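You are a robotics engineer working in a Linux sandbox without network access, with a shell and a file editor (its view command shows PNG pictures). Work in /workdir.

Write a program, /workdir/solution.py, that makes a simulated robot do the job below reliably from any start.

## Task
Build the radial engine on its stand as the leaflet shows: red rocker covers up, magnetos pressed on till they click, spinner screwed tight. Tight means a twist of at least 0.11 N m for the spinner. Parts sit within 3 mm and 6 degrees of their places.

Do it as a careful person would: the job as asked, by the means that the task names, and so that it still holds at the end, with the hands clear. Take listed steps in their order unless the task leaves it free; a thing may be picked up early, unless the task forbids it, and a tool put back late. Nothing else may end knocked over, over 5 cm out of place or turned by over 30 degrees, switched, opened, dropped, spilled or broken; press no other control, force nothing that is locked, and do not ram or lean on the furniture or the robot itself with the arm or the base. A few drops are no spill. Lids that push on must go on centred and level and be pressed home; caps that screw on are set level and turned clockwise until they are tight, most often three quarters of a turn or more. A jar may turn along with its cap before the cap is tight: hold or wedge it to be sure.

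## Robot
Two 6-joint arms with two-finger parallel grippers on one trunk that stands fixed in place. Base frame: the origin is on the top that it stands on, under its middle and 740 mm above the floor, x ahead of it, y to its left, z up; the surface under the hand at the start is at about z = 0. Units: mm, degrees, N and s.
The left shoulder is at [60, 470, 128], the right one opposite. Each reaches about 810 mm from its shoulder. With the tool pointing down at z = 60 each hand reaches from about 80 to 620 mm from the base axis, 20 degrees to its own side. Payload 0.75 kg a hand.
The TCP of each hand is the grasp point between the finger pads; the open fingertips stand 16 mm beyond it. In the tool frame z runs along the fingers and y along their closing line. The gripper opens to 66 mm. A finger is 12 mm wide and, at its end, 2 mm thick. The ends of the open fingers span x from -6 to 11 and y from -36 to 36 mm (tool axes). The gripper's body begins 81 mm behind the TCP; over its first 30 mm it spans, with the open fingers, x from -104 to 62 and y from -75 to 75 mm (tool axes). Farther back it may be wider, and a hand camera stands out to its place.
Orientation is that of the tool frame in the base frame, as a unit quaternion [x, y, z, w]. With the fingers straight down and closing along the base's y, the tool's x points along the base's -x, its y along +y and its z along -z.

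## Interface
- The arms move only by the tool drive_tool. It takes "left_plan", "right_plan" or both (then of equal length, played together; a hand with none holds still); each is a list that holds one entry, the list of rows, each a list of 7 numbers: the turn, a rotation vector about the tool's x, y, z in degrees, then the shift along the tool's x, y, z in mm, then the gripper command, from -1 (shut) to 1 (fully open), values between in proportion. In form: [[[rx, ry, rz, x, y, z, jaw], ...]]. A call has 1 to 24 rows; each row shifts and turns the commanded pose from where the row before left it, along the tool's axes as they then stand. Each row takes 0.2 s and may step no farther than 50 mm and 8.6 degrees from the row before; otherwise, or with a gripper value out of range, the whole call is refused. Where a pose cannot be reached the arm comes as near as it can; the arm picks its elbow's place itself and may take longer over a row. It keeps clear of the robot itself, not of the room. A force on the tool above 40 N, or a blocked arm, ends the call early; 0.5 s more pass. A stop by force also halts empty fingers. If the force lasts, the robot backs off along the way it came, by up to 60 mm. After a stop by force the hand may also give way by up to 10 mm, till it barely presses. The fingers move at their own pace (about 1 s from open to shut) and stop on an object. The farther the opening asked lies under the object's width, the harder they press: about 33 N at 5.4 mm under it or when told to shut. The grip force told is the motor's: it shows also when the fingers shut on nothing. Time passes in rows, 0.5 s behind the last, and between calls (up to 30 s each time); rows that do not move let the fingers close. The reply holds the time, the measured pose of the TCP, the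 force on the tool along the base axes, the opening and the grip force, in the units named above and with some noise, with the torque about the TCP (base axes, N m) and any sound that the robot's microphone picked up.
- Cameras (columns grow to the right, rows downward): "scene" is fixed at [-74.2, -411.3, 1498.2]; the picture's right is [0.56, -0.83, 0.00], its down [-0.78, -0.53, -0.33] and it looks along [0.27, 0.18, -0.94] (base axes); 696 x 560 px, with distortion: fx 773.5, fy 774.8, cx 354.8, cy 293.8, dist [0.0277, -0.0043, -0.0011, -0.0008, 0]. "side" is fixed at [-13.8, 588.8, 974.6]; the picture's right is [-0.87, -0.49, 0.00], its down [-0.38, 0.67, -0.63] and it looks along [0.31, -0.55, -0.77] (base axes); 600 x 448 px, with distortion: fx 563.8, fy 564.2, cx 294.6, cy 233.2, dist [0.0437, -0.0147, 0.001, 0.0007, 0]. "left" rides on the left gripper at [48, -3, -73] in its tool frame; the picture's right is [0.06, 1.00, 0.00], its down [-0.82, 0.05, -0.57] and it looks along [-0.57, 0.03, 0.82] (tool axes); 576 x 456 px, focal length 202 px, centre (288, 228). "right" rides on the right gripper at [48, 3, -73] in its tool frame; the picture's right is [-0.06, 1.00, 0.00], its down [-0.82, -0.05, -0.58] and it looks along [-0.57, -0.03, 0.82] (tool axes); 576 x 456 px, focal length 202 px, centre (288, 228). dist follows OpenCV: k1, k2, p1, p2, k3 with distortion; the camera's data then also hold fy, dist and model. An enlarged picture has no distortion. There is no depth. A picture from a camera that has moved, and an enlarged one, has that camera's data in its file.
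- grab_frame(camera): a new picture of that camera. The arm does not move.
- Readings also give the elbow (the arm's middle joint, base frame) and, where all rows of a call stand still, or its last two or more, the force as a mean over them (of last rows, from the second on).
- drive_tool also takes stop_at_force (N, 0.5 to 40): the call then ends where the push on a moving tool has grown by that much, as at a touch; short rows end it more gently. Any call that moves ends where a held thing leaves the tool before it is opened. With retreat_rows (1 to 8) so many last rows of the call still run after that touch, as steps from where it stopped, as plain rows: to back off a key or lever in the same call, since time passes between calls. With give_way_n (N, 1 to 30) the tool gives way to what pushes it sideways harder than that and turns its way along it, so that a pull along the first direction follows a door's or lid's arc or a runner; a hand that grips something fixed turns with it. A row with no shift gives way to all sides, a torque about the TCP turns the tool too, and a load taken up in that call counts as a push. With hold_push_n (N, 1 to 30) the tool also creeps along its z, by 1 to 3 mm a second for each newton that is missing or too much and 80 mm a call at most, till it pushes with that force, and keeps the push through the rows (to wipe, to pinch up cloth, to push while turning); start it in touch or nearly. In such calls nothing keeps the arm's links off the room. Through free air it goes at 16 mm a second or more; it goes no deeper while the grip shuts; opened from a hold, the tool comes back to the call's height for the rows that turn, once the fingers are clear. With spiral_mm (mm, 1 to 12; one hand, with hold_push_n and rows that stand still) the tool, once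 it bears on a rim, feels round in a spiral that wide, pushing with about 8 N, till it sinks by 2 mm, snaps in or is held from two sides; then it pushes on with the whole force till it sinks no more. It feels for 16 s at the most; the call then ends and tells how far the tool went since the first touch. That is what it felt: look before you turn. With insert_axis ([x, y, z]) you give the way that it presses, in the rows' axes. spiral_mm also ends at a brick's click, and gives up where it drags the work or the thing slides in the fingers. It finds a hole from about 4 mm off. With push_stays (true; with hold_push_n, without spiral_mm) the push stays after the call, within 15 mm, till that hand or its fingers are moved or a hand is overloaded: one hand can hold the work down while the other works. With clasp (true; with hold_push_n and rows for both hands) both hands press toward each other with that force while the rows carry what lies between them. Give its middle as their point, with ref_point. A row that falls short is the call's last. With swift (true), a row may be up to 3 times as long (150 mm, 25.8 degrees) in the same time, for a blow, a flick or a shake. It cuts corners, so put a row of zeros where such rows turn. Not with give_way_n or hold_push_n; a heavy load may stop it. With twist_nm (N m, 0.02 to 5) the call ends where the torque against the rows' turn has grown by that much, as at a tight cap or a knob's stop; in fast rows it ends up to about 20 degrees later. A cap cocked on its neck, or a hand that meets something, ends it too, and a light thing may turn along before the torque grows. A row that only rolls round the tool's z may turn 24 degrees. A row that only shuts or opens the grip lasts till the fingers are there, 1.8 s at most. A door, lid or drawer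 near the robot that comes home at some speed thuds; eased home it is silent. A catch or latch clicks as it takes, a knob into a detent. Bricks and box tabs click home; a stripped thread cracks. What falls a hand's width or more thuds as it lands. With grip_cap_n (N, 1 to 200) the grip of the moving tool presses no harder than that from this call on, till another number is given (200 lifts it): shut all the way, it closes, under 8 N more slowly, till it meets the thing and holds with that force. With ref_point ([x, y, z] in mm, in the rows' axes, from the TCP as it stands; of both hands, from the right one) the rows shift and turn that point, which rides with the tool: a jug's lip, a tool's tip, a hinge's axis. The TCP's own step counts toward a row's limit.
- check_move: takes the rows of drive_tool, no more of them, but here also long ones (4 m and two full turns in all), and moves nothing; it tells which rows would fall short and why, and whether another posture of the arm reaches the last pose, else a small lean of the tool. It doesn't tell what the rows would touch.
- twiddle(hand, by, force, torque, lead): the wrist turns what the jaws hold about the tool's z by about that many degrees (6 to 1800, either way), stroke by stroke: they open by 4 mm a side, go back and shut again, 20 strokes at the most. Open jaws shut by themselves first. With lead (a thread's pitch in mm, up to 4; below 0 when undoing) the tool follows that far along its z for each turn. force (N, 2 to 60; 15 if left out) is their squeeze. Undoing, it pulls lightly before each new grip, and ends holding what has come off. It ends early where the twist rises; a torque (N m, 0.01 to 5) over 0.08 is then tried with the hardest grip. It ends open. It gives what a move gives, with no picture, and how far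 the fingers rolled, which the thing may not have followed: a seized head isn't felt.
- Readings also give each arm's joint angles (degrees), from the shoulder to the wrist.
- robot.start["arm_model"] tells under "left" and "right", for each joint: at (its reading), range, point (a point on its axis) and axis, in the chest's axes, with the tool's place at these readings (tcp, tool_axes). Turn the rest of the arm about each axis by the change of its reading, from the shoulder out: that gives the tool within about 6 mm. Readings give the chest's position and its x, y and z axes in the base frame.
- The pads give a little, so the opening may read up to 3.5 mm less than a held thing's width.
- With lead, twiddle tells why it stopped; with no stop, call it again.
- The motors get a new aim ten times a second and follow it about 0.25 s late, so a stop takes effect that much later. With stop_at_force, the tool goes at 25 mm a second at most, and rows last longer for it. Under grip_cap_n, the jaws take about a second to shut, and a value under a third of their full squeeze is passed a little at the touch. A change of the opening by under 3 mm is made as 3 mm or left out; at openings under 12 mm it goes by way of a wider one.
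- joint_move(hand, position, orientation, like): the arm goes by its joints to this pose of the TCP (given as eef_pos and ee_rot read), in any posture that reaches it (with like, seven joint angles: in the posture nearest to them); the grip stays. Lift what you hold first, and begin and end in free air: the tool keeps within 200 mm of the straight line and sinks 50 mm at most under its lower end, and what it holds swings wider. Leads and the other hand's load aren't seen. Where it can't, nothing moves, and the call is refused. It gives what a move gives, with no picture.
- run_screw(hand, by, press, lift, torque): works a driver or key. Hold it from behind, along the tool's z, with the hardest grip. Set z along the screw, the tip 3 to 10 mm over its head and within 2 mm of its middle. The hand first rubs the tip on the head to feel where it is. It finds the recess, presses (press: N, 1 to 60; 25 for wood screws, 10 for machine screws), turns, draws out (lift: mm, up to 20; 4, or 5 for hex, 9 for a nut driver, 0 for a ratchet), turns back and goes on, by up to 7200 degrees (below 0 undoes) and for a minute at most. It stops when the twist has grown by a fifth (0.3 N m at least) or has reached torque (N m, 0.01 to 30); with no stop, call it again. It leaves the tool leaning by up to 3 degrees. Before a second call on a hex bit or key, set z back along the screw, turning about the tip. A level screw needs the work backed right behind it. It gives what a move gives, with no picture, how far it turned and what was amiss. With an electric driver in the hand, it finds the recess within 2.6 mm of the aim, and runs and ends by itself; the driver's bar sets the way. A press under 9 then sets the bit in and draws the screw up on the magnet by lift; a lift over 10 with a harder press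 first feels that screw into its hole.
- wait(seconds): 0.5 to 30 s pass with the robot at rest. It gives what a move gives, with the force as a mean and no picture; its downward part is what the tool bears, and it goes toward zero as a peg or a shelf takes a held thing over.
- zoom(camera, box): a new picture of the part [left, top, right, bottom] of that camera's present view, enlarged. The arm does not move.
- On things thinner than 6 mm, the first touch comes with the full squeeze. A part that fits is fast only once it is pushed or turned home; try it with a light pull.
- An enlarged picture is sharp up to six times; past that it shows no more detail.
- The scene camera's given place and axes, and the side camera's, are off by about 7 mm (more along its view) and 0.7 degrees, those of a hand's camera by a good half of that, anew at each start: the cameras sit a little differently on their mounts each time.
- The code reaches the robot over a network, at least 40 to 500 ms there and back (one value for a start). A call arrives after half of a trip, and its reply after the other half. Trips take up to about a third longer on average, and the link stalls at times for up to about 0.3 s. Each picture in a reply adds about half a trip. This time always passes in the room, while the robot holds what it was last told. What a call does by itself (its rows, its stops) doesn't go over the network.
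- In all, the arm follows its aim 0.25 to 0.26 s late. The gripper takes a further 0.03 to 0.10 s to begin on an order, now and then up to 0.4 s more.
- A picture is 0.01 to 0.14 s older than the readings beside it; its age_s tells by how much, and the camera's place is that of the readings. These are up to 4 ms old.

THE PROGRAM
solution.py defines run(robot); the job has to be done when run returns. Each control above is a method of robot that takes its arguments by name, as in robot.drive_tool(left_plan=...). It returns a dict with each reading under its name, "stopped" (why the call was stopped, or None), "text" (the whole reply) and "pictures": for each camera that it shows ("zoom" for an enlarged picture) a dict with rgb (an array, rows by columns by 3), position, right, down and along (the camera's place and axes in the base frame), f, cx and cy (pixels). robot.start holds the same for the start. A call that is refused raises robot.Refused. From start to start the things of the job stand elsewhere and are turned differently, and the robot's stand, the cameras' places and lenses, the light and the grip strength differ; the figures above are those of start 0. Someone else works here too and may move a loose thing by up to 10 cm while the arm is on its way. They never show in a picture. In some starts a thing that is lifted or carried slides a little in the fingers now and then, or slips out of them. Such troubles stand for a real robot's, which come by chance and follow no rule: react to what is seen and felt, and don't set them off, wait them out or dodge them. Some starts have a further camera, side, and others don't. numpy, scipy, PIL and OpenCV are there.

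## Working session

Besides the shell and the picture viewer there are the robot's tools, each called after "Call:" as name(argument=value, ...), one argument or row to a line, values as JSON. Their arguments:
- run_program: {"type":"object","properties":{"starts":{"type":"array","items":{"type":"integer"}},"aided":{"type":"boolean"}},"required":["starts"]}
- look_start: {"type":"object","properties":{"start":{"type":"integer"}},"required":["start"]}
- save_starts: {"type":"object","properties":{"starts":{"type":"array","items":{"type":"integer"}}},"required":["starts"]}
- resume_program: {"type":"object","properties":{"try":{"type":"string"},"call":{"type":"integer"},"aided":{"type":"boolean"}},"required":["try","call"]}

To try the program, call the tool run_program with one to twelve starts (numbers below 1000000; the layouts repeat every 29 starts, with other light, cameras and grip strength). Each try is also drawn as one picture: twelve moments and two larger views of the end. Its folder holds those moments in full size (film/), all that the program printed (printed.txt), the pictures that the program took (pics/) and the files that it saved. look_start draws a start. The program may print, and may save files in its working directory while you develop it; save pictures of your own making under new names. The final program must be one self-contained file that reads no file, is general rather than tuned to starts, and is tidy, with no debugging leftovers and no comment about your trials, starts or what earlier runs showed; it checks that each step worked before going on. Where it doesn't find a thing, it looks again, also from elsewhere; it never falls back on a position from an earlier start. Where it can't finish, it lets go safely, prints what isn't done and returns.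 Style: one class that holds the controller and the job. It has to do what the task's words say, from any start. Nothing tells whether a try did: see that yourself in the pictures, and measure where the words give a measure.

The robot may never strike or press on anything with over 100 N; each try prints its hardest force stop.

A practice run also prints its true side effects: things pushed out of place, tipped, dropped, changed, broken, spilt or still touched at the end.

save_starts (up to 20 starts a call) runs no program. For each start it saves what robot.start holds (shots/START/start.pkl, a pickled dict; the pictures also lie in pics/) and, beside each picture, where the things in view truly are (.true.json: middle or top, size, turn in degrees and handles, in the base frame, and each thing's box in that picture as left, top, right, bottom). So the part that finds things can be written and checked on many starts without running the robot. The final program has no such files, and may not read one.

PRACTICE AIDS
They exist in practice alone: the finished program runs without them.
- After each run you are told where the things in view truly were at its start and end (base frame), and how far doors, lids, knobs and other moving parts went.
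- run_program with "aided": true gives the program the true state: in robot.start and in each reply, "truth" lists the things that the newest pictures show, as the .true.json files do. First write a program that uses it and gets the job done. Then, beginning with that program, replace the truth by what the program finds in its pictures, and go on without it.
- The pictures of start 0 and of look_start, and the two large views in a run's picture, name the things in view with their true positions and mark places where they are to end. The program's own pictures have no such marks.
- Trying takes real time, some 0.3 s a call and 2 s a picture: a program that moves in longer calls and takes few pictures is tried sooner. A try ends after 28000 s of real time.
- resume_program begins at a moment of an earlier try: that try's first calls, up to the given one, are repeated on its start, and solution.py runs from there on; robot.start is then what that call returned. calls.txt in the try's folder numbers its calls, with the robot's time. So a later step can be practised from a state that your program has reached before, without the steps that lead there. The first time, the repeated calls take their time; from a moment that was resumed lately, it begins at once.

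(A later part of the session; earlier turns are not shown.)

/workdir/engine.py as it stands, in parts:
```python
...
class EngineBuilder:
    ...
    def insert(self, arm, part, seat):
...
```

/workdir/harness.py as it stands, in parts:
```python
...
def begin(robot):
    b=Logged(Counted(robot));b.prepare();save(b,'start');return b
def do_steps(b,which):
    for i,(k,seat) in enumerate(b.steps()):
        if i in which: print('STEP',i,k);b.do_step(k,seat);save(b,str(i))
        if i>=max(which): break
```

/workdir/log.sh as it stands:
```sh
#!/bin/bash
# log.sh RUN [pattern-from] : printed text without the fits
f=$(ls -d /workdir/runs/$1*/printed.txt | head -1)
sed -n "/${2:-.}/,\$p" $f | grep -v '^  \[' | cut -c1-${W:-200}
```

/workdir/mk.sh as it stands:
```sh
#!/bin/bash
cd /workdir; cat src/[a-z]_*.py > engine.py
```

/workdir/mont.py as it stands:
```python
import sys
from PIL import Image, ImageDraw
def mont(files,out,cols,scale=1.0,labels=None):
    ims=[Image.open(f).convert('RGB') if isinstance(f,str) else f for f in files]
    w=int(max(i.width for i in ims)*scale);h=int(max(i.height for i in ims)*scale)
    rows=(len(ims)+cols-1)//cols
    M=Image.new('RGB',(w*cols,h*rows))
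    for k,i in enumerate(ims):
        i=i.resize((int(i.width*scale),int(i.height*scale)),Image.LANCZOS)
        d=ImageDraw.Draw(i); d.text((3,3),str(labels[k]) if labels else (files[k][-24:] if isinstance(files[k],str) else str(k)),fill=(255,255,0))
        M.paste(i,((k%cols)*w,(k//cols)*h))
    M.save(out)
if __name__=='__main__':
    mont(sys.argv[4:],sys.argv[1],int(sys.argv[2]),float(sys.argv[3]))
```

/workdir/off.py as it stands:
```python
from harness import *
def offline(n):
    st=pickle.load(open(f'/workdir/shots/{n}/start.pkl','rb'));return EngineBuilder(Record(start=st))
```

```bash
cd /workdir; cat harness.py pl.py sf.py; ls runs | tail -3; ls start0/pics
```

```text
"""Development wrapper: logs every fit, draws overlays."""
import sys,pickle,time,json,os
sys.path.insert(0,'/workdir')
import numpy as np,cv2
import engine as E
from engine import *
np.set_printoptions(precision=2,suppress=True,linewidth=220)
def d6(x): return np.r_[x[:3],np.degrees(x[3:])]
def overlay(pic,bodies,gain=1.6):
    im=np.clip(255*(pic['rgb']/255.)**(1/gain),0,255).astype(np.uint8).copy()
    w=visible_edges(pic,bodies,3);u=projected_edges(pic,*bodies[0],w)[0]
    for x,y in np.round(u).astype(int): im[y,x]=(0,255,0)
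    return im
NAMES={'engine stand':'stand','exhaust ring':'ring','cam drum':'drum','engine cylinder':'cylinder','front crankcase':'cover','planet gear':'planet','sun gear':'sun','nose case':'nose'}
def truth_parts(things):
    out=[]
    for t in things:
        k=NAMES.get(t['name'])
        if not k: continue
        T=shift(t['centre'][0],t['centre'][1],t['foot_top_z'][0])@turn('z',t['yaw'])
        if k=='cover': T=T@shift(y=2)
        if k=='cylinder': T=T@shift(x=-1)
        out.append((k,T))
        if k=='ring': out+=[('magneto',T@shift(128,0)),('magneto',T@shift(128,-48)),('spinner',T@shift(73,130))]
        if k=='nose': out.append(('propeller',T@shift(-72,-100)@turn('z',90)))
    return out
class Logged(EngineBuilder):
    def __init__(s,robot):
        s.n=0;s.t0=time.time();os.makedirs('fits',exist_ok=True);s.ctx=None
        real=E.fit_shape
        def spy(pic,bodies,prior):
            t=time.process_time();fit=real(pic,bodies,prior);arm,part=s.ctx or (None,None);kind=part.kind if part else 'hand'
            where='' if part is None or part.bearer is None else 'fitted' if part.bearer is s.stand else 'held'
            names={id(v):k for k,v in s.shapes.items()};names.update({id(s.finger_shapes[0]):'f0',id(s.finger_shapes[1]):'f1',id(s.open_hand):'hand'})
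            ok,jpg=cv2.imencode('.png',pic['rgb'])
            rec=dict(pic={k:v for k,v in pic.items() if k in('f','cx','cy')},png=jpg,bodies=[(names[id(a)],b) for a,b in bodies],prior=prior,fit=fit and vars(fit),kind=kind,where=where,
                     arm=arm and arm.name,joints=arm and arm.joints,camera=arm and s.camera_pose(arm),index=part and [p is part for p in s.parts].index(True),t=s.reply['t'])
            pickle.dump(rec,open(f'fits/{s.n:03d}.pkl','wb'))
            if fit: print(f'  [{s.n}] t={s.reply["t"]} {kind} {where} score {fit.score:.2f} n{fit.count} tw',d6(fit.twist),'sd',d6(np.sqrt(prior.diagonal())).round(1),f'{time.process_time()-t:.1f}s')
            else: print(f'  [{s.n}] {kind} {where} not in view')
            s.n+=1;return fit
        E.fit_shape=spy
        super().__init__(robot)
    def measure(s,arm,part,pic):
        s.ctx=arm,part;r=super().measure(arm,part,pic);s.ctx=None;return r
    def move_joints(s,arm,targets,pace,free):
        q0=arm.joints;lag=arm.lag.copy();super().move_joints(arm,targets,pace,free)
        with open('moves.pkl','ab') as f: pickle.dump(dict(arm=arm.name,q0=q0,q=arm.joints,aim=arm.aim_joints,target=targets[-1],J=s.forward(arm,arm.joints)[1],F=s.reply[arm.name+'_ft_force'],T=s.reply[arm.name+'_wrist_torque'],pace=pace,free=free,t=s.reply['t'],lag=lag,caller=sys._getframe(1).f_code.co_name,held=arm.held and arm.held.kind),f)
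    def lower(s,arm,goal,point,height,stride,slack=0.0,push=4.0):
        s.low=goal;r=super().lower(arm,goal,point,height,stride,slack,push);print('  lower to %.1f ->'%height,r);return r
    def steer(s,arm,step,point):
        r=super().steer(arm,step,point);m=-d6(s.miss(arm,s.low,point))
        print('   s %4.1f | %5.2f %5.2f %6.1f | %5.2f %5.2f %5.2f | F %s w %s'%(step[2],*m,s.reply[arm.name+'_ft_force'],s.reply[arm.name+'_grip_width']));return r
    def search(s,wanted,views,near,radius,*a):
        r=super().search(wanted,views,near,radius,*a);print('FOUND',[(p.kind,*s.pose(p)[:2,3].round().astype(int).tolist(),round(heading(s.pose(p)))) for p in r]);return r
    def overview(s,arm,x,y,yaw):
        real=E.colour_maps
        def spy(pics,cam):
            pickle.dump(([dict(f=p['f'],cx=p['cx'],cy=p['cy'],png=cv2.imencode('.png',p['rgb'])[1]) for p in pics],cam),open('view_%04d.pkl'%s.robot.n,'wb'));return real(pics,cam)
        E.colour_maps=spy
        try: return super().overview(arm,x,y,yaw)
        finally: E.colour_maps=real
    def pick(s,arm,part,grip):
        tool=s.pose(part)@grip;print('PICK',arm.name,part.kind,s.pose(part)[:3,3].round(),'tool z',tool[:3,2].round(2),'yaw %.0f'%wrapped(heading(tool)+180))
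        super().pick(arm,part,grip);print('in hand',d6(untwist(inverse(s.own_pose(part))@inverse(grip))),s.reply[arm.name+'_grip_width'],s.reply[arm.name+'_finger_force'])
    def slide_on(s,arm,part,seat):
        r=super().slide_on(arm,part,seat);s.tell(arm,part,seat,'slid %s'%r);return r
    def release(s,arm,part,seat):
        r=super().release(arm,part,seat);s.tell(arm,part,seat,'left %s'%r);return r
    def wind(s,arm):
        n=len(s.twists);r=super().wind(arm);print('wind',r,s.twists[n:],arm.joints[5]);return r
    def tell(s,arm,part,seat,word):
        print(word,d6(untwist(inverse(s.seat_pose(seat))@s.pose(part))),s.reply[arm.name+'_ft_force'],s.reply[arm.name+'_grip_width'],s.reply['t'])
    def from_truth(s):
        for k,T in truth_parts(s.robot.start['truth']):
            p=s.new_part(k,T,spread(4,.3,.2,3 if k in('stand','cylinder','cover','propeller') else 7 if k in('planet','sun') else .01))
            if k=='stand': s.stand=p
    def of(s,k): return [p for p in s.parts if p.kind==k]
_shapes={}
def load(path):
    if not _shapes:
        _shapes.update({k:make_shape(v.solids()) for k,v in KINDS.items()});_shapes.update(f0=make_shape(finger_solids(-1)),f1=make_shape(finger_solids(1)),hand=make_shape([(c+[0,33*s,0],t) for s in(-1,1) for c,t in finger_solids(s)]))
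    r=pickle.load(open(path,'rb'));r['pic']['rgb']=cv2.imdecode(r['png'],1);r['B']=[(_shapes[k],T) for k,T in r['bodies']];return r

class Counted:
    """robot proxy that counts calls"""
    def __init__(s,robot,start=None,n=0): s.r=robot;s.start=start or robot.start;s.n=n;s.Refused=robot.Refused
    def __getattr__(s,name):
        f=getattr(s.r,name)
        def call(*a,**k):
            s.n+=1;r=f(*a,**k)
            if k.get('hold_push_n') or name=='twiddle': print('   TEXT',[l for l in r['text'].split('\n') if not l.startswith(('left_','right_','chest','t:','right joints','left joints')) or l.startswith('right_mean')])
            elif r.get('stopped'): print('   STOPPED',s.n,name,r['stopped'])
            for line in r['text'].split('\n'):
                if 'sound' in line.lower() or 'heard' in line.lower(): print('   SOUND',s.n,line)
            return r
        return call
def save(b,name):
    d={k:v for k,v in vars(b).items() if k not in('robot','shapes','finger_shapes','open_hand','ctx')}
    keep=[(p,p.shape,p.traits) for p in b.parts]
    for p in b.parts: p.shape=p.traits=None
    pickle.dump((d,b.robot.start,b.robot.n),open(f'cp_{name}.pkl','wb'))
    for p,a,c in keep: p.shape,p.traits=a,c
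    print('== checkpoint',name,'call',b.robot.n,'t',b.reply['t'],'real %.0f'%(time.time()-b.t0))
def restore(robot,path):
    import glob
    d,start,n=pickle.load(open(glob.glob('/workdir/runs/'+path)[0],'rb'));b=Logged(Counted(robot,start,n));vars(b).update(d);b.t0=time.time()
    for p in b.parts: p.shape,p.traits=b.shapes[p.kind],KINDS[p.kind]
    for a in b.left,b.right: a.ways=getattr(a,'ways',np.zeros(6))
    return b
def begin(robot):
    b=Logged(Counted(robot));b.prepare();save(b,'start');return b
def do_steps(b,which):
    for i,(k,seat) in enumerate(b.steps()):
        if i in which: print('STEP',i,k);b.do_step(k,seat);save(b,str(i))
        if i>=max(which): break
from off import *
for n in eval(sys.argv[1]):
    b=offline(n);things={}
    for c in b.reply['pictures']:
        for t in json.load(open(f'shots/{n}/pics/000_{c}.true.json'))['things']: things[(t['name'],tuple(t['centre']))]=t
    for k,T in truth_parts(things.values()):
        p=b.new_part(k,T,np.eye(6)*1e-6)
        if k=='stand': b.stand=p
    places=np.array([b.pose(p)[:2,3] for p in b.parts]);b.area=Record(front=places[:,0].max()+25,right=min(places[:,1].min()-15,-595))
    out=[];t0=time.time()
    try:
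      for k,seat in b.steps():
        loose=[p for p in b.parts if p.kind==k and p.bearer is None]
        if not loose:
            out.append(k[:3]+'?')
            if k=='cover': break
            continue
        part=min(loose,key=lambda p:np.linalg.norm(b.pose(p)[:2,3]-[60,-470]));plan=b.plan(b.right,part,b.pose(part),seat);tag=''
        if plan is None:
            b.park=b.pick=lambda *a:None;b.set_down=lambda arm,part,seat:b.put(part,None,seat.pose,np.eye(6)*1e-6)
            b.pass_on(part,seat);plan=b.plan(b.right,part,b.pose(part),seat);tag='L'
        tool=b.pose(part)@plan.grip;pts=moved(tool,np.vstack(hand_solids(30)))
        if k=='cylinder': b.vacant.append(shift(*b.pose(part)[:2,3],8))
        out.append('%s%s %.0f/%.0f%s'%(k[:3],tag,plan.cost,np.degrees(np.arccos(-tool[2,2])),' y%.0f'%pts[:,1].min() if pts[:,1].min()<-603 else ''))
        b.put(part,b.stand,inverse(b.pose(b.stand))@b.seat_pose(plan.seat),np.eye(6)*1e-6)
    except Stuck as e: out.append('STUCK '+str(e))
    print(n,'row %.0f'%places[:,1].min(),' '.join(out))
"""python3 sf.py RUN "[idx]" cols scale : overlays of logged fits"""
import sys,glob
from harness import *
from PIL import Image
from mont import mont
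run=sorted(glob.glob(f'/workdir/runs/{sys.argv[1]}*'))[0];idx=list(eval(sys.argv[2]));ims=[];lab=[]
for i in idx:
    r=load(f'{run}/fits/{i:03d}.pkl');B=r['B']
    if r['fit']: B[0]=(B[0][0],B[0][1]@twist(r['fit']['twist']))
    ims.append(Image.fromarray(overlay(r['pic'],B)));lab.append(f"{i} {r['kind']} {r['where']} {r['fit'] and round(r['fit']['score'],2)}")
mont(ims,'/workdir/v/a.png',int(sys.argv[3]),float(sys.argv[4]) if len(sys.argv)>4 else 1,lab)
023_start0
023_start2
023_start5
000_left.json
000_left.png
000_right.json
000_right.png
000_scene.json
000_scene.png
000_side.json
000_side.png
```

View /workdir/start0/pics/000_scene.png

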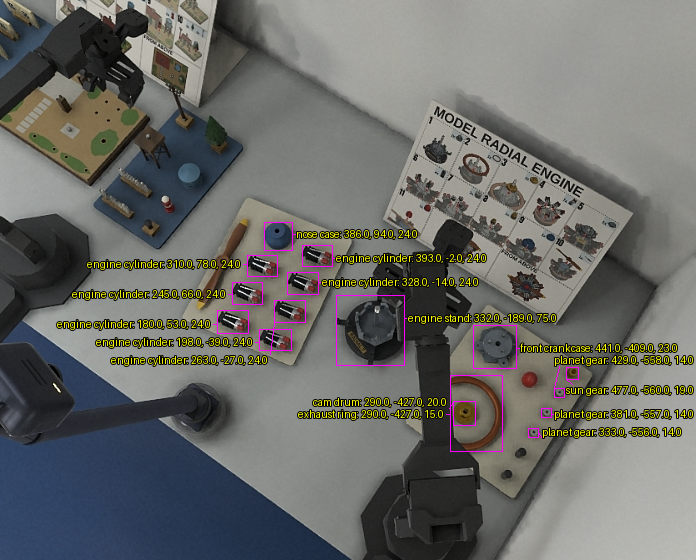

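```bash
cd /workdir; ./mk.sh; cat > solution.py <<'E'
import sys; sys.path.insert(0,'/workdir')
from harness import *
def run(robot):
    b=begin(robot); do_steps(b,range(19))
E
nproc
```

```text
2
```

Call:
run_program(
  starts=[24,0],
)

```text
start 24: the program crashed; ended at 717 s after 533 calls; force stops 0; side effects: none; picture: runs/024_start24/film.png
truly, at the start (base frame, mm): engine stand middle [341.0, -196.0, 75.0], turned -104.0 degrees; exhaust ring middle [282.0, -373.0, 15.0], turned -90.0 degrees; cam drum middle [282.0, -373.0, 20.0], turned -90.0 degrees; engine cylinder middle [190.0, -12.0, 24.0], turned -76.0 degrees; engine cylinder middle [168.0, 80.0, 24.0], turned -76.0 degrees; engine cylinder middle [255.0, 4.0, 24.0], turned -76.0 degrees; engine cylinder middle [232.0, 95.0, 24.0], turned -76.0 degrees; engine cylinder middle [319.0, 20.0, 24.0], turned -76.0 degrees; engine cylinder middle [296.0, 111.0, 24.0], turned -76.0 degrees; engine cylinder middle [383.0, 36.0, 24.0], turned -76.0 degrees; front crankcase middle [432.0, -351.0, 23.0], turned -90.0 degrees; planet gear middle [329.0, -501.0, 14.0], turned -90.0 degrees; planet gear middle [377.0, -501.0, 14.0], turned -90.0 degrees; planet gear middle [425.0, -501.0, 14.0], turned -90.0 degrees; sun gear middle [473.0, -500.0, 19.0], turned -90.0 degrees; nose case middle [371.0, 131.0, 24.0], turned -76.0 degrees
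truly, at the end (base frame, mm): engine stand middle [342.0, -196.0, 75.0], turned -104.0 degrees; exhaust ring middle [342.0, -196.0, 41.0], turned -13.0 degrees; cam drum middle [342.0, -196.0, 58.0], turned -164.0 degrees; engine cylinder middle [399.0, -210.0, 64.0], turned -14.0 degrees; engine cylinder middle [343.0, -136.0, 64.0], turned 89.0 degrees; engine cylinder middle [367.0, -250.0, 64.0], turned -65.0 degrees; engine cylinder middle [296.0, -158.0, 64.0], turned 140.0 degrees; engine cylinder middle [388.0, -160.0, 64.0], turned 38.0 degrees; engine cylinder middle [315.0, -249.0, 64.0], turned -117.0 degrees; engine cylinder middle [284.0, -208.0, 64.0], turned -168.0 degrees; front crankcase middle [340.0, -196.0, 85.0], turned -104.0 degrees; planet gear middle [359.0, -200.0, 94.0], turned -85.0 degrees; planet gear middle [377.0, -501.0, 14.0], turned -90.0 degrees; planet gear middle [425.0, -501.0, 14.0], turned -90.0 degrees; sun gear middle [473.0, -500.0, 19.0], turned -90.0 degrees; nose case middle [371.0, 131.0, 24.0], turned -76.0 degrees
 tw [-0.18 -0.11  0.58 -0.23  0.04 -0.32] sd [2. 2. 4. 5. 5. 5.] 0.2s
   s -2.2 | -0.52 -1.13   19.3 | -0.37  0.21 -0.13 | F [0.9, 1.2, 4.3] w 14.4
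   s -2.2 |  0.96 -0.99   17.2 |  0.07  0.03 -0.13 | F [1.5, 1.9, 3.9] w 14.4
   s -2.2 |  0.15 -0.08   15.1 |  0.07  0.04 -0.13 | F [1.4, 1.4, 4.5] w 14.4
   s -2.2 | -0.72  0.43   13.1 |  0.06 -0.07 -0.13 | F [2.0, 0.9, 3.8] w 14.4
   s -2.2 | -0.53  0.42   10.2 |  0.06 -0.07 -0.13 | F [1.4, 1.2, 4.5] w 14.4
   s -1.5 | -0.16  0.02    9.6 |  0.07  0.04 -0.13 | F [0.8, 0.7, 6.3] w 14.4
   s -1.5 |  0.14  0.01    7.6 |  0.07  0.04 -0.13 | F [0.4, 0.4, 5.5] w 14.4
  lower to 9.0 -> True
   s -3.6 |  0.33 -0.00    4.2 |  0.07  0.04 -0.01 | F [-1.0, -0.1, 4.7] w 14.1
  lower to 4.0 -> True
   s -2.5 |  0.12 -0.91    1.2 |  0.07  0.04 -0.01 | F [1.7, 1.3, 5.4] w 14.1
   s -1.5 |  0.22 -0.50   -0.0 |  0.07  0.04 -0.12 | F [0.5, 1.0, 4.9] w 14.1
  lower to -0.3 -> True
slid True [ 0.33 -0.43 -0.02  0.06  0.06 -0.12] [0.5, 1.0, 4.9] 14.1 711.0
  [210] t=715.5 stand  score 0.32 n327 tw [ 0.5  -0.31 -0.25  0.01  0.    0.17] sd [0.5 0.5 0.3 0.1 0.1 0.3] 0.3s
  [211] t=715.5 stand  score 0.32 n331 tw [ 0.5  -0.34 -0.35 -0.01  0.01  0.18] sd [6.  6.  0.4 0.3 0.3 6. ] 0.3s
  [212] t=715.5 cover fitted score 0.28 n751 tw [ 0.14  0.04  0.02 -0.1   0.02 -0.06] sd [0.1 0.2 0.3 0.1 0.1 0.1] 0.1s
  [213] t=715.5 cover fitted score 0.28 n755 tw [ 0.15 -0.05  0.01 -0.62  0.03 -0.08] sd [2. 2. 4. 5. 5. 5.] 0.2s
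  [214] t=715.5 planet fitted score 0.23 n120 tw [-0.23 -0.19 -0.7  -0.2  -0.12  3.86] sd [0.5 0.5 1.1 1.  1.  2. ] 0.1s
  [215] planet fitted not in view
left False [-0.02  0.03  0.    0.   -0.05  0.02] [0.6, 0.0, -6.6] 22.2 715.5
Traceback (most recent call last):
  File "solution.py", line 4, in run
    b=begin(robot); do_steps(b,range(19))
                    ~~~~~~~~^^^^^^^^^^^^^
  File "/workdir/harness.py", line 115, in do_steps
    if i in which: print('STEP',i,k);b.do_step(k,seat);save(b,str(i))
                                     ~~~~~~~~~^^^^^^^^
  File "/workdir/engine.py", line 1274, in do_step
    return self.fit(part, seat)
           ~~~~~~~~^^^^^^^^^^^^
  File "/workdir/engine.py", line 1267, in fit
    raise Stuck(f"the {part.kind} does not sit well")
engine.Stuck: the planet does not sit well

start 0: the program crashed; ended at 439 s after 325 calls; force stops 0; side effects: radial cylinder is still touched; picture: runs/024_start0/film.png
truly, at the start (base frame, mm): engine stand middle [332.0, -189.0, 75.0], turned -109.0 degrees; exhaust ring middle [290.0, -427.0, 15.0], turned -91.0 degrees; cam drum middle [290.0, -427.0, 20.0], turned -91.0 degrees; engine cylinder middle [198.0, -39.0, 24.0], turned -79.0 degrees; engine cylinder middle [180.0, 53.0, 24.0], turned -79.0 degrees; engine cylinder middle [263.0, -27.0, 24.0], turned -79.0 degrees; engine cylinder middle [245.0, 66.0, 24.0], turned -79.0 degrees; engine cylinder middle [328.0, -14.0, 24.0], turned -79.0 degrees; engine cylinder middle [310.0, 78.0, 24.0], turned -79.0 degrees; engine cylinder middle [393.0, -2.0, 24.0], turned -79.0 degrees; front crankcase middle [441.0, -409.0, 23.0], turned -91.0 degrees; planet gear middle [333.0, -556.0, 14.0], turned -91.0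 degrees; planet gear middle [381.0, -557.0, 14.0], turned -91.0 degrees; planet gear middle [429.0, -558.0, 14.0], turned -91.0 degrees; sun gear middle [477.0, -560.0, 19.0], turned -91.0 degrees; nose case middle [386.0, 94.0, 24.0], turned -79.0 degrees
truly, at the end (base frame, mm): engine stand middle [325.0, -191.0, 75.0], turned -108.0 degrees; exhaust ring middle [325.0, -191.0, 41.0], turned 162.0 degrees; cam drum middle [325.0, -191.0, 58.0], turned -5.0 degrees; engine cylinder middle [382.0, -210.0, 64.0], turned -18.0 degrees; engine cylinder middle [286.0, -150.0, 106.0], turned 135.0 degrees; engine cylinder middle [375.0, -159.0, 64.0], turned 32.0 degrees; engine cylinder middle [245.0, 66.0, 24.0], turned -79.0 degrees; engine cylinder middle [331.0, -132.0, 64.0], turned 84.0 degrees; engine cylinder middle [310.0, 78.0, 24.0], turned -79.0 degrees; engine cylinder middle [393.0, -2.0, 24.0], turned -79.0 degrees; front crankcase middle [441.0, -409.0, 23.0], turned -91.0 degrees; planet gear middle [333.0, -556.0, 14.0], turned -91.0 degrees; planet gear middle [381.0, -557.0, 14.0], turned -92.0 degrees; planet gear middle [429.0, -558.0, 14.0], turned -91.0 degrees; sun gear middle [477.0, -560.0, 19.0], turned -91.0 degrees; nose case middle [386.0, 94.0, 24.0], turned -79.0 degrees
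5] 0.1s
  [109] t=409.1 cylinder held score 0.40 n719 tw [ 0.05  0.04 -0.05  0.04 -0.    0.05] sd [2. 2. 4. 5. 5. 5.] 0.2s
  [110] t=409.1 stand  score 0.05 n494 tw [ 0.56 -2.06  0.1  -0.12 -0.09 -0.19] sd [0.6 0.6 0.4 0.1 0.1 0.3] 0.2s
  [111] t=409.1 stand  score 0.25 n254 tw [ 2.75 -5.15 -0.09  0.18 -0.35 -0.65] sd [6.  6.  0.5 0.3 0.3 6. ] 0.2s
   s -2.2 |  3.89  0.76   30.6 |  0.37  0.13  0.34 | F [7.7, 8.1, 0.9] w 26.8
   s -2.2 |  2.12  0.32   27.9 |  0.08  0.00  0.42 | F [9.2, 8.2, -0.1] w 26.8
   s -2.2 | -0.31 -0.78   25.0 | -0.24 -0.06 -0.06 | F [9.8, 9.4, -0.6] w 26.8
   s -2.2 | -0.92 -0.36   23.8 | -0.09 -0.00 -0.07 | F [0.2, -0.7, 3.8] w 26.8
   s -2.2 | -0.96  0.22   22.5 |  0.01 -0.03 -0.23 | F [1.6, 1.5, 4.4] w 26.8
   s -2.2 |  0.21  0.68   19.5 |  0.16 -0.00  0.02 | F [1.1, 1.4, 5.0] w 26.8
   s -1.5 |  0.03  0.80   18.9 |  0.26 -0.05  0.00 | F [1.3, 1.3, 5.2] w 26.8
  lower to 18.7 -> True
  lower to 18.8 -> True
   s -2.2 | -0.56 -0.34   15.8 | -0.03  0.19 -0.05 | F [-0.1, 0.7, 2.6] w 26.8
   s -2.2 | -0.59 -0.10   14.5 |  0.04  0.03  0.04 | F [1.3, 2.0, 4.6] w 26.8
   s -2.2 |  0.03  0.20   12.6 |  0.14 -0.02  0.03 | F [0.3, 1.3, 7.7] w 26.8
  lower to 12.3 -> True
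   s -5.0 |  0.75  0.16   12.6 |  0.28 -0.20 -0.21 | F [0.8, 0.4, 16.6] w 26.8
  lower to 4.0 -> False
   TEXT ['right_mean force: [0.19, -0.54, 9.07]', 'the right tool went since the first touch: [0.0, -0.1, -0.2]']
  [112] cylinder held not in view
  [113] cylinder held not in view
slid False [-0.62 -0.82 12.49 -0.74 -0.06  0.11] [1.0, 4.8, 10.0] 26.8 436.1
Traceback (most recent call last):
  File "solution.py", line 4, in run
    b=begin(robot); do_steps(b,range(19))
                    ~~~~~~~~^^^^^^^^^^^^^
  File "/workdir/harness.py", line 115, in do_steps
    if i in which: print('STEP',i,k);b.do_step(k,seat);save(b,str(i))
                                     ~~~~~~~~~^^^^^^^^
  File "/workdir/engine.py", line 1274, in do_step
    return self.fit(part, seat)
           ~~~~~~~~^^^^^^^^^^^^
  File "/workdir/engine.py", line 1260, in fit
    self.insert(arm, part, plan.seat)
    ~~~~~~~~~~~^^^^^^^^^^^^^^^^^^^^^^
  File "/workdir/engine.py", line 1175, in insert
    raise Stuck(f"the {part.kind} does not go on")
engine.Stuck: the cylinder does not go on
```

```bash
cd /workdir; ./log.sh 024_start0 | grep -v '^   s' | head -90
```

```text
/workdir/engine.py:1018: RuntimeWarning: overflow encountered in multiply
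  free = cv2.distanceTransform(1 - taken, cv2.DIST_L2, 3) * CELL > 12
FOUND [('stand', 324, -202, -96)]
FOUND [('ring', 298, -426, 0), ('drum', 298, -428, 0), ('cylinder', 272, -30, -80), ('cylinder', 400, -6, -72), ('cylinder', 254, 64, -80), ('cylinder', 206, -42, -80), ('cylinder', 336, -18, -64), ('
== checkpoint start call 25 t 25.2 real 33
STEP 0 ring
PICK right ring [ 298. -426.    8.] tool z [ 0.   -0.24 -0.97] yaw 0
  lower to 0.0 -> False
in hand [ 1.54  0.38  0.96  0.09 -0.42  0.44] 14.4 33.0
  lower to 4.0 -> True
  lower to 4.0 -> True
  lower to -0.3 -> True
slid True [-0.3  -0.65  0.04 -0.04  0.2  -0.02] [2.3, 1.3, 4.9] 14.4 59.0
left True [-0.17 -0.3  -0.64  0.22  0.21  0.  ] [14.2, 9.4, -0.7] 21.5 63.0
== checkpoint 0 call 59 t 63.0 real 82
STEP 1 drum
PICK right drum [ 298. -428.    8.] tool z [ 0.  0. -1.] yaw 0
  lower to 0.0 -> True
in hand [-0.47  0.13  0.39 -0.05 -0.12 -0.47] 20.7 32.7
  lower to 86.0 -> True
  lower to 4.0 -> True
  lower to -0.3 -> True
slid True [-0.03  0.07 -0.22  0.07 -0.23 -0.27] [1.1, 1.8, 7.1] 20.7 117.9
left True [-0.59  0.53 -0.28  0.07 -0.08  0.  ] [-1.4, -0.9, -6.4] 28.9 122.2
== checkpoint 1 call 117 t 122.2 real 147
STEP 2 cylinder
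PICK right cylinder [206. -42.   8.] tool z [-0.05  0.3  -0.95] yaw -80
  lower to 0.0 -> True
in hand [ 0.22  0.17  0.07  0.02 -0.13  0.24] 26.8 33.1
  lower to 18.7 -> True
  lower to 18.8 -> True
  lower to 12.3 -> True
  lower to 4.0 -> True
  lower to -0.3 -> True
slid True [-0.54 -0.1   0.07 -0.   -0.09  0.01] [5.0, 2.1, 7.5] 26.8 158.4
left True [-0.46 -0.22  0.12  0.14 -0.03  0.  ] [-1.9, -1.7, -5.9] 33.8 163.1
== checkpoint 2 call 154 t 163.1 real 191
STEP 3 cylinder
PICK right cylinder [272. -30.   8.] tool z [-0.02  0.14 -0.99] yaw 100
  lower to 0.0 -> True
in hand [-0.44 -0.27  0.28 -0.64 -0.11 -0.64] 26.8 33.9
  lower to 18.7 -> True
  lower to 18.8 -> True
  lower to 12.3 -> True
  lower to 4.0 -> True
  lower to -0.3 -> True
slid True [ 0.14 -0.15  0.15 -0.17 -0.03 -0.34] [2.5, 0.4, 4.7] 26.8 199.4
left True [-0.18 -0.31 -0.34  0.08  0.24 -0.52] [0.8, 0.5, -6.1] 33.8 203.7
== checkpoint 3 call 190 t 203.7 real 234
STEP 4 cylinder
PICK right cylinder [336. -18.   8.] tool z [-0.06  0.13 -0.99] yaw 116
  lower to 0.0 -> True
in hand [-0.48  0.11 -0.3   0.3   0.09  1.11] 27.0 33.1
  lower to 18.7 -> True
  lower to 18.8 -> True
  lower to 12.3 -> True
  lower to 4.0 -> True
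  lower to -0.3 -> True
slid True [0.22 0.56 0.12 0.02 0.14 0.34] [1.4, 2.5, 6.8] 27.0 242.5
left True [-0.08  0.35 -0.3   0.09  0.29  0.4 ] [0.9, 0.4, -6.8] 33.8 246.3
== checkpoint 4 call 227 t 246.3 real 279
STEP 5 cylinder
PICK right cylinder [190.  50.   8.] tool z [-0.05  0.3  -0.95] yaw -80
  lower to 0.0 -> True
in hand [ 0.57 -0.27 -1.72 -1.07 -0.18 -0.6 ] 27.0 32.8
  lower to 18.7 -> False
   TEXT ['right_mean force: [-0.54, -0.46, 8.98]', 'the right tool went since the first touch: [0.5, 1.0, -2.3]']
  lower to 18.7 -> True
  lower to 18.8 -> True
  lower to 12.3 -> True
  lower to 4.0 -> False
   TEXT ['right_mean force: [-3.11, 1.4, 9.1]', 'the right tool went since the first touch: [-1.2, 0.9, -0.4]']
slid False [-2.07  1.47  6.18  1.53 23.66 -0.38] [0.9, 0.0, 7.0] 26.8 320.8
  lower to 18.7 -> True
  lower to 18.8 -> True
  lower to 12.3 -> True
  lower to 4.0 -> False
   TEXT ['right_mean force: [-2.3, -1.3, 9.07]', 'the right tool went since the first touch: [0.1, -0.1, -0.1]']
slid False [ 0.46 -0.6  13.04 -0.34  2.38 -0.03] [1.6, 5.1, 10.0] 26.8 355.0
  lower to 18.7 -> True
  lower to 18.8 -> True
  lower to 12.3 -> True
  lower to 4.0 -> False
   TEXT ['right_mean force: [3.6, -0.99, 9.05]', 'the right tool went since the first touch: [-1.9, 1.4, -0.3]']
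  lower to 18.7 -> True
  lower to 18.8 -> True
  lower to 12.3 -> True
  lower to 4.0 -> False
   TEXT ['right_mean force: [3.73, -2.22, 8.86]', 'the right tool went since the first touch: [0.1, -0.3, 0.1]']
slid False [ 2.02  0.91 11.15 -0.79 -1.04 -2.6 ] [8.4, 0.0, 11.5] 26.8 403.9
```

```bash
cd /workdir; ./log.sh 024_start24 | grep -v '^   s' | grep -v 'lower to' | head -120
```

```text
/workdir/engine.py:1018: RuntimeWarning: overflow encountered in multiply
  free = cv2.distanceTransform(1 - taken, cv2.DIST_L2, 3) * CELL > 12
FOUND [('stand', 338, -204, -112)]
FOUND [('ring', 286, -370, 0), ('drum', 288, -374, 0), ('cylinder', 260, 4, -80), ('cylinder', 326, 20, -72), ('cylinder', 238, 94, -80), ('cylinder', 302, 110, -80), ('cylinder', 174, 78, -72), ('cyl
== checkpoint start call 25 t 32.0 real 37
STEP 0 ring
PICK right ring [ 286. -370.    8.] tool z [ 0.    0.24 -0.97] yaw 0
in hand [-0.09  0.13  0.66  0.21  0.05  0.17] 14.4 29.6
slid True [ 0.    0.17 -0.66 -0.06 -0.03  0.31] [4.9, 2.7, 6.9] 14.4 68.4
left True [ 0.18  0.18 -0.38 -0.04 -0.05 -0.  ] [10.1, 6.4, -0.6] 21.5 73.0
== checkpoint 0 call 57 t 73.0 real 83
STEP 1 drum
PICK right drum [ 288. -374.    8.] tool z [ 0.  0. -1.] yaw 0
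in hand [ 0.43 -0.02 -0.08 -0.14 -0.03 -0.07] 20.7 28.6
   TEXT ['right_mean force: [-0.24, -0.48, 10.08]', 'the right tool went since the first touch: [-0.1, 0.5, -0.2]']
slid False [  1.39   1.22 104.01   0.38   0.14   0.56] [-3.2, -2.9, 5.5] 20.7 124.6
slid True [ 0.07 -0.06 -0.   -0.08  0.08 -0.22] [0.8, -0.5, 6.5] 20.7 167.3
left True [ 0.23 -0.31 -0.21 -0.05 -0.1   0.  ] [3.0, 3.0, -3.0] 28.9 172.1
== checkpoint 1 call 128 t 172.1 real 194
STEP 2 cylinder
PICK right cylinder [196. -12.   8.] tool z [-0.1   0.29 -0.95] yaw -72
in hand [ 1.36 -0.05 -0.21 -0.23  0.05  0.29] 27.0 28.7
slid True [-0.31 -0.3   0.12  0.12 -0.12  0.14] [1.8, 1.6, 6.3] 27.0 209.7
left True [-0.28 -0.25  0.01  0.08  0.09  0.04] [1.3, 1.5, -7.0] 34.0 214.6
== checkpoint 2 call 163 t 214.6 real 237
STEP 3 cylinder
PICK right cylinder [260.   4.   8.] tool z [-0.05  0.3  -0.95] yaw -80
the cylinder is not where it was
PICK right cylinder [326.  20.   8.] tool z [-0.1   0.29 -0.95] yaw -72
in hand [-0.15 -0.09  0.36 -0.29  0.09  0.2 ] 27.0 28.9
slid True [-0.63  0.12  0.23  0.03  0.14  0.01] [0.0, -1.4, 10.9] 27.0 262.6
left True [-0.44  0.12 -0.02 -0.16 -0.16 -0.09] [0.3, -1.3, -5.2] 34.0 267.9
== checkpoint 3 call 203 t 267.9 real 290
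STEP 4 cylinder
PICK right cylinder [174.  78.   8.] tool z [-0.1   0.29 -0.95] yaw -72
in hand [-0.23  0.15  0.32  0.17  0.25  1.04] 27.0 29.2
slid True [ 0.09  0.05 -0.09  0.01 -0.11  0.22] [0.0, 0.3, 6.2] 27.0 310.9
left True [-0.11 -0.05  0.07  0.25  0.2   0.22] [2.4, 3.4, -5.7] 34.0 315.4
== checkpoint 4 call 239 t 315.4 real 339
STEP 5 cylinder
PICK right cylinder [238.  94.   8.] tool z [-0.05  0.3  -0.95] yaw -80
in hand [-1.3  -0.16 -0.83 -0.37 -0.11 -0.4 ] 27.0 28.8
slid True [-0.62  0.29  0.13 -0.33  0.11 -0.51] [-1.6, -0.5, 9.9] 27.0 363.6
left True [ 0.07  0.21 -0.23  0.19 -0.77 -0.57] [1.5, 3.1, -4.8] 34.0 368.5
== checkpoint 5 call 278 t 368.5 real 393
STEP 6 cylinder
PICK right cylinder [390.  38.   8.] tool z [-0.05  0.3  -0.95] yaw -80
in hand [-1.81 -0.29 -0.39 -0.67 -0.39 -0.49] 27.0 28.7
slid True [ 0.05  0.34  0.02 -0.04  0.13 -0.11] [0.5, 2.1, 9.5] 27.0 416.1
left True [ 0.22 -0.15 -0.24  0.12 -1.07 -0.17] [0.9, 2.3, -6.5] 34.0 421.0
== checkpoint 6 call 313 t 421.0 real 444
STEP 7 cylinder
PICK right cylinder [302. 110.   8.] tool z [-0.05  0.3  -0.95] yaw -80
in hand [ 0.44 -0.11  1.97 -0.23 -0.07  0.22] 27.0 28.7
slid True [-0.11 -0.07  0.12  0.06  0.22 -0.01] [-6.4, -6.1, 10.0] 27.0 467.4
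left True [-0.26 -0.37  0.2  -0.36  0.08 -0.11] [0.8, -0.1, -6.6] 34.0 472.7
== checkpoint 7 call 350 t 472.7 real 498
STEP 8 cylinder
FOUND []
FOUND [('cylinder', 222, 14, -72)]
PICK right cylinder [222.  14.   4.] tool z [-0.1   0.29 -0.95] yaw -72
in hand [ 0.7  -0.07 -0.48 -0.22 -0.06  0.28] 27.0 28.8
slid True [ 0.01 -0.66 -0.06 -0.19 -0.17  0.24] [3.5, 0.2, 10.8] 27.0 527.9
left True [-0.24  0.03  0.04 -0.54  0.08  0.2 ] [3.6, 1.0, -5.0] 34.0 532.8
== checkpoint 8 call 396 t 532.8 real 560
STEP 9 cover
PICK right cover [ 440. -352.    8.] tool z [ 0. -0. -1.] yaw -6
in hand [-0.01 -0.22  0.74 -0.07 -0.03  0.13] 57.0 29.1
   TEXT ['right_mean force: [1.65, 0.31, 6.71]', 'the right tool went since the first touch: [-0.9, 0.0, -66.0]', 'stopped in row 3 (right hand): it sank and bears again, or is held from two sides; th
slid True [ 0.32  0.01 -0.57  0.3   0.05  0.04] [-0.6, -2.2, 1.1] 57.0 585.5
left True [-0.3  -0.27  0.04 -0.74  0.03 -0.33] [5.2, 5.7, 0.3] 65.1 591.4
== checkpoint 9 call 437 t 591.4 real 636
STEP 10 magneto
PICK right magneto [ 234. -504.    8.] tool z [ 0.  0. -1.] yaw 0
in hand [ 1.18  0.   -0.58 -0.   -0.08 -0.05] 15.2 28.8
   SOUND 463 heard: snap
slid True [ 0.18 -0.19  0.08  0.08 -0.14  0.47] [3.0, 2.0, 12.5] 15.2 628.4
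left True [ 0.07 -0.38 -0.07 -0.05  0.02 -0.  ] [0.3, 1.3, -5.8] 22.9 632.9
== checkpoint 10 call 469 t 632.9 real 683
STEP 11 magneto
PICK right magneto [ 286. -504.    8.] tool z [ 0.  0. -1.] yaw 0
in hand [ 0.14 -0.03 -0.96 -0.13 -0.06  0.29] 15.2 29.1
slid True [-0.12  0.47  0.18  0.02 -0.22  0.57] [-0.3, 1.0, 3.3] 15.2 668.6
   TEXT ['right_mean force: [-3.14, -2.88, 17.64]', 'heard: snap']
   SOUND 495 heard: snap
left True [-0.11  0.05 -1.46 -0.12 -0.02 -0.  ] [0.9, 0.7, -6.3] 22.9 675.3
== checkpoint 11 call 501 t 675.3 real 728
STEP 12 planet
PICK right planet [ 334. -494.    8.] tool z [ 0.  0. -1.] yaw 0
in hand [ 0.56 -0.03  0.11 -0.27 -0.14 -1.09] 14.4 28.9
slid True [ 0.33 -0.43 -0.02  0.06  0.06 -0.12] [0.5, 1.0, 4.9] 14.1 711.0
left False [-0.02  0.03  0.    0.   -0.05  0.02] [0.6, 0.0, -6.6] 22.2 715.5
Traceback (most recent call last):
  File "solution.py", line 4, in run
    b=begin(robot); do_steps(b,range(19))
                    ~~~~~~~~^^^^^^^^^^^^^
  File "/workdir/harness.py", line 115, in do_steps
    if i in which: print('STEP',i,k);b.do_step(k,seat);save(b,str(i))
                                     ~~~~~~~~~^^^^^^^^
  File "/workdir/engine.py", line 1274, in do_step
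    return self.fit(part, seat)
           ~~~~~~~~^^^^^^^^^^^^
  File "/workdir/engine.py", line 1267, in fit
    raise Stuck(f"the {part.kind} does not sit well")
engine.Stuck: the planet does not sit well
```

```bash
cd /workdir; sed -n '/^STEP 5/,$p' runs/024_start0/printed.txt | cut -c1-170 | head -100
```

```text
STEP 5 cylinder
PICK right cylinder [190.  50.   8.] tool z [-0.05  0.3  -0.95] yaw -80
  [80] t=251.6 cylinder  score 0.42 n484 tw [-3.26  0.47 -0.02 -0.08  0.01  1.02] sd [5.1 5.3 0.7 0.2 0.2 8. ] 0.2s
  [81] t=251.6 cylinder  score 0.42 n482 tw [-3.26  0.41 -0.02 -0.21  0.02  1.01] sd [ 7.9  8.   0.8  0.4  0.4 10. ] 0.2s
  [82] t=253.3 cylinder  score 0.44 n614 tw [ 0.12 -0.33 -0.11  0.05 -0.06 -0.07] sd [0.4 0.3 0.5 0.2 0.2 0.1] 0.1s
  [83] t=253.3 cylinder  score 0.44 n614 tw [ 0.14 -0.32 -0.12  0.08 -0.11 -0.08] sd [6.  6.  0.6 0.4 0.4 6. ] 0.2s
   s -6.0 |  1.05 -1.31   14.4 | -0.24  0.00 -0.16 | F [1.5, 2.8, 4.1] w 40.9
   s -6.0 |  0.54 -0.32    8.7 | -0.22 -0.15 -0.17 | F [1.5, 1.4, 4.4] w 40.9
   s -6.0 | -1.37  0.18    2.3 |  0.26  0.04 -0.14 | F [0.8, 3.2, 3.6] w 40.9
   s -2.3 | -1.49 -0.70   -1.7 | -0.18  0.23 -0.11 | F [-4.3, -11.3, 0.7] w 40.9
  lower to 0.0 -> True
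  [84] t=260.7 cylinder held score 0.47 n619 tw [-0.05 -1.47  0.02  0.77  0.07  0.26] sd [1.  1.  0.8 1.5 1.5 2. ] 0.1s
  [85] t=260.7 cylinder held score 0.47 n619 tw [-0.04 -1.5   0.01  0.71  0.05  0.25] sd [2.2 2.2 4.1 5.2 5.2 5.4] 0.2s
in hand [ 0.57 -0.27 -1.72 -1.07 -0.18 -0.6 ] 27.0 32.8
  [86] t=271.1 cylinder held score 0.18 n583 tw [-0.96  0.17 -1.55 -0.37  1.25 -0.19] sd [0.3 0.4 0.5 0.6 0.5 0.5] 0.2s
  [87] t=271.1 cylinder held score 0.23 n607 tw [-3.66 -0.29 -1.32 -0.96  8.48 -0.44] sd [2. 2. 4. 5. 5. 5.] 0.2s
  [88] t=271.1 stand  score 0.24 n1226 tw [-0.2   0.48  0.52  0.03 -0.1  -0.23] sd [0.7 0.7 0.4 0.1 0.1 0.3] 0.3s
  [89] t=271.1 stand  score 0.24 n1223 tw [-0.19  0.49  0.52  0.04 -0.11 -0.25] sd [6.  6.  0.5 0.3 0.3 6. ] 0.3s
   s -2.2 |  0.98 -0.84   31.5 | -2.78 -3.51 -0.06 | F [1.6, 1.9, -5.2] w 26.8
   s -2.2 |  0.15  0.58   30.4 | -1.34 -1.83 -0.04 | F [6.3, 13.0, 0.4] w 26.8
   s -2.2 | -0.38 -0.01   27.9 | -0.56 -1.19 -0.11 | F [6.5, 12.1, -0.1] w 26.8
   s -2.2 | -0.21 -0.94   24.2 | -0.45 -0.28 -0.02 | F [-2.0, -3.3, 1.6] w 26.8
   s -2.2 |  0.16 -1.17   23.2 | -0.51 -0.14 -0.04 | F [-1.3, -2.3, 2.9] w 26.8
   s -2.2 |  0.77  1.26   21.2 |  0.25 -0.09  0.05 | F [1.0, 3.2, 3.7] w 26.8
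   s -2.2 |  0.38  0.98   20.0 |  0.27 -0.09 -0.21 | F [3.3, 6.3, 8.8] w 26.8
   s -1.5 |  0.49  1.02   20.0 |  0.38 -0.14 -0.20 | F [0.2, -1.0, 6.4] w 26.8
   s -1.5 |  0.51  0.92   19.9 |  0.33 -0.24 -0.19 | F [3.2, 6.4, 10.9] w 26.8
  lower to 18.7 -> False
   TEXT ['right_mean force: [-0.54, -0.46, 8.98]', 'the right tool went since the first touch: [0.5, 1.0, -2.3]']
  [90] t=297.1 cylinder held score 0.25 n625 tw [ 0.63 -0.05 -1.56 -0.35 -0.16 -0.18] sd [0.2 0.2 0.4 0.4 0.2 0.1] 0.1s
  [91] t=297.1 cylinder held score 0.18 n670 tw [-0.31 -0.2  -0.39 -0.95  7.28 -0.7 ] sd [2. 2. 4. 5. 5. 5.] 0.2s
  lower to 18.7 -> True
  lower to 18.8 -> True
   s -2.2 | -0.66  2.84   16.1 |  0.71 -0.59  0.82 | F [4.3, 8.6, 15.2] w 27.0
   s -2.2 | -0.77  2.66   15.6 |  0.68 -0.58  1.18 | F [3.3, 7.7, 13.6] w 26.8
   s -1.5 | -1.68  1.18   12.2 |  0.18  0.22  0.69 | F [-4.8, -3.0, 9.2] w 27.0
  lower to 12.3 -> True
   s -5.0 | -1.07  0.14    9.2 |  0.22  0.08 -0.38 | F [-0.6, 3.4, 17.4] w 27.0
   s -5.0 | -1.21  0.41    5.0 |  0.05  0.28 -0.30 | F [1.4, 8.0, 21.9] w 26.8
   s -1.5 | -1.15  0.38    5.0 |  0.10  0.14 -0.18 | F [2.0, 7.3, 23.4] w 26.8
   s -1.5 | -1.10  0.53    5.1 |  0.17 -0.24  0.12 | F [1.6, 7.5, 25.0] w 26.8
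  lower to 4.0 -> False
   TEXT ['right_mean force: [-3.11, 1.4, 9.1]', 'the right tool went since the first touch: [-1.2, 0.9, -0.4]']
  [92] t=320.8 cylinder held score 0.07 n624 tw [0.26 0.13 0.15 0.2  0.1  0.05] sd [0.1 0.2 0.3 0.3 0.1 0.1] 0.1s
  [93] t=320.8 cylinder held score 0.38 n661 tw [-4.51  0.1   1.38  0.3  23.18  0.32] sd [2. 2. 4. 5. 5. 5.] 0.2s
slid False [-2.07  1.47  6.18  1.53 23.66 -0.38] [0.9, 0.0, 7.0] 26.8 320.8
  [94] t=325.8 cylinder held score 0.43 n680 tw [ 0.06  0.01 -0.24  0.02  0.19  0.07] sd [0.4 0.3 0.5 0.6 0.5 0.5] 0.1s
  [95] t=325.8 cylinder held score 0.43 n681 tw [ 0.06  0.01 -0.24  0.03  0.2   0.08] sd [2. 2. 4. 5. 5. 5.] 0.2s
  [96] t=325.8 stand  score 0.28 n548 tw [ 0.65  1.44 -0.02  0.34 -0.09  0.21] sd [0.7 0.7 0.4 0.1 0.1 0.3] 0.2s
  [97] t=325.8 stand  score 0.28 n523 tw [ 0.71  1.56  0.09  0.43 -0.13  0.22] sd [6.  6.  0.5 0.3 0.3 6. ] 0.2s
   s -2.2 | -0.71  0.52   33.3 |  0.32  0.11 -0.03 | F [-1.0, -0.9, 1.7] w 26.8
   s -2.2 | -0.38  0.40   32.3 |  0.28  0.01 -0.03 | F [1.3, 1.4, 4.4] w 26.8
   s -2.2 | -0.50  0.15   30.2 |  0.27  0.01 -0.14 | F [0.5, 2.1, 4.8] w 26.8
   s -2.2 |  1.04 -1.21   26.9 | -0.31 -0.25  0.17 | F [-0.4, -2.1, 2.8] w 26.8
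   s -2.2 |  0.84  0.02   26.0 | -0.20 -0.30  0.16 | F [1.6, 1.4, 4.8] w 26.8
   s -2.2 | -0.34  0.35   23.8 | -0.05  0.14 -0.08 | F [2.1, 1.2, 4.4] w 26.8
   s -2.2 | -0.54  0.75   22.1 |  0.17  0.02  0.15 | F [1.3, 1.9, 4.6] w 26.8
   s -2.2 | -0.53  0.63   19.9 |  0.17  0.02  0.15 | F [1.4, 1.9, 5.0] w 26.8
   s -1.5 | -0.17  1.00   17.8 |  0.10  0.17  0.17 | F [0.7, 0.9, 4.6] w 26.8
  lower to 18.7 -> True
  lower to 18.8 -> True
   s -2.2 | -0.66  1.15   15.3 |  0.03  0.09 -0.19 | F [0.7, 1.5, 5.2] w 26.8
   s -2.2 | -0.91  0.48   13.9 |  0.13  0.03 -0.09 | F [1.4, 2.9, 4.1] w 26.8
   s -1.6 | -0.68  0.80   12.9 |  0.14  0.03  0.02 | F [0.6, 2.0, 5.5] w 26.8
   s -1.5 | -0.61  0.77   12.8 |  0.13  0.03 -0.09 | F [3.3, 3.9, 11.5] w 26.8
  lower to 12.3 -> True
   s -5.0 |  0.10  0.62   12.7 |  0.31 -0.16 -0.01 | F [-0.9, 0.7, 17.4] w 26.8
  lower to 4.0 -> False
   TEXT ['right_mean force: [-2.3, -1.3, 9.07]', 'the right tool went since the first touch: [0.1, -0.1, -0.1]']
  [98] t=355.0 cylinder held score 0.34 n238 tw [0.58 0.   0.03 0.04 0.15 0.01] sd [0.3 0.1 0.3 0.2 0.1 0.1] 0.1s
  [99] t=355.0 cylinder held score 0.38 n239 tw [ 0.27  0.01  0.47  0.02  2.41 -0.17] sd [2. 2. 4. 5. 5. 5.] 0.2s
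slid False [ 0.46 -0.6  13.04 -0.34  2.38 -0.03] [1.6, 5.1, 10.0] 26.8 355.0
  [100] t=360.2 cylinder held score 0.36 n387 tw [-0.03  0.01 -0.09 -0.06 -1.04 -0.03] sd [0.6 0.4 0.5 0.6 0.6 0.6] 0.1s
  [101] t=360.2 cylinder held score 0.35 n375 tw [ 1.29  0.1  -1.44  0.   -3.56 -0.27] sd [2.1 2.  4.  5.  5.  5. ] 0.2s
  [102] t=360.2 stand  score 0.29 n287 tw [ 0.69 -0.89  0.51 -0.05  0.04  0.  ] sd [0.6 0.6 0.4 0.1 0.1 0.3] 0.2s
  [103] t=360.2 stand  score 0.31 n296 tw [ 0.54 -0.95  0.59 -0.08  0.15  0.03] sd [6.  6.  0.5 0.3 0.3 6. ] 0.2s
   s -2.2 | -0.71 -0.48   28.1 |  0.50  0.76  0.01 | F [1.8, 1.7, 3.9] w 26.8
   s -2.2 |  0.14 -1.79   25.4 | -0.05  0.61  0.11 | F [-1.2, -1.8, 3.8] w 26.8
   s -2.2 |  0.40  1.65   23.5 |  0.26  0.11  0.19 | F [1.5, 0.7, 5.8] w 26.8
   s -2.2 |  0.09  0.98   22.1 |  0.21  0.02  0.04 | F [1.3, 1.6, 5.2] w 26.8
   s -2.2 | -0.57 -0.24   18.6 |  0.08  0.07 -0.15 | F [3.4, 2.4, 3.7] w 26.8
  lower to 18.7 -> True
  lower to 18.8 -> True
   s -2.2 | -2.02  0.59   15.8 | -0.13  0.16 -0.11 | F [-1.7, -2.9, 2.7] w 26.8
   s -2.2 | -1.19  0.59   13.9 | -0.13  0.15 -0.00 | F [-2.4, -1.3, 4.1] w 26.8
   s -1.6 | -1.16  0.48   12.9 | -0.17  0.04 -0.00 | F [0.1, 0.9, 6.1] w 26.8
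   s -1.5 | -1.19  0.48   11.9 | -0.13  0.14  0.00 | F [-1.7, -0.1, 7.7] w 26.8
  lower to 12.3 -> True
   s -5.0 | -0.64  0.03   11.8 |  0.03 -0.21  0.47 | F [1.0, -0.4, 18.3] w 26.8
  lower to 4.0 -> False
   TEXT ['right_mean force: [3.6, -0.99, 9.05]', 'the right tool went since the first touch: [-1.9, 1.4, -0.3]']
  [104] t=385.7 cylinder held score 0.28 n706 tw [-0.17 -0.06  0.13 -0.1   0.11  0.21] sd [0.4 0.1 0.3 0.2 0.2 0.1] 0.1s
  [105] t=385.7 cylinder held score 0.40 n712 tw [-0.17  0.03 -0.32  0.13 -1.53  0.42] sd [2. 2. 4. 5. 5. 5.] 0.2s
  lower to 18.7 -> True
  lower to 18.8 -> True
  lower to 12.3 -> True
   s -5.0 | -2.74  0.57   10.5 |  1.82  0.19 -2.35 | F [-5.9, -12.0, 16.0] w 26.8
  lower to 4.0 -> False
   TEXT ['right_mean force: [3.73, -2.22, 8.86]', 'the right tool went since the first touch: [0.1, -0.3, 0.1]']
  [106] t=403.9 cylinder held score 0.40 n710 tw [ 0.04 -0.05 -0.01 -0.11 -0.04  0.09] sd [0.3 0.1 0.3 0.2 0.1 0.1] 0.1s
```

```bash
cd /workdir; python3 sf.py 024_start0 "[85,87,88,91,93,95,96,99,102]" 3 0.9
```

```text
(no output)
```

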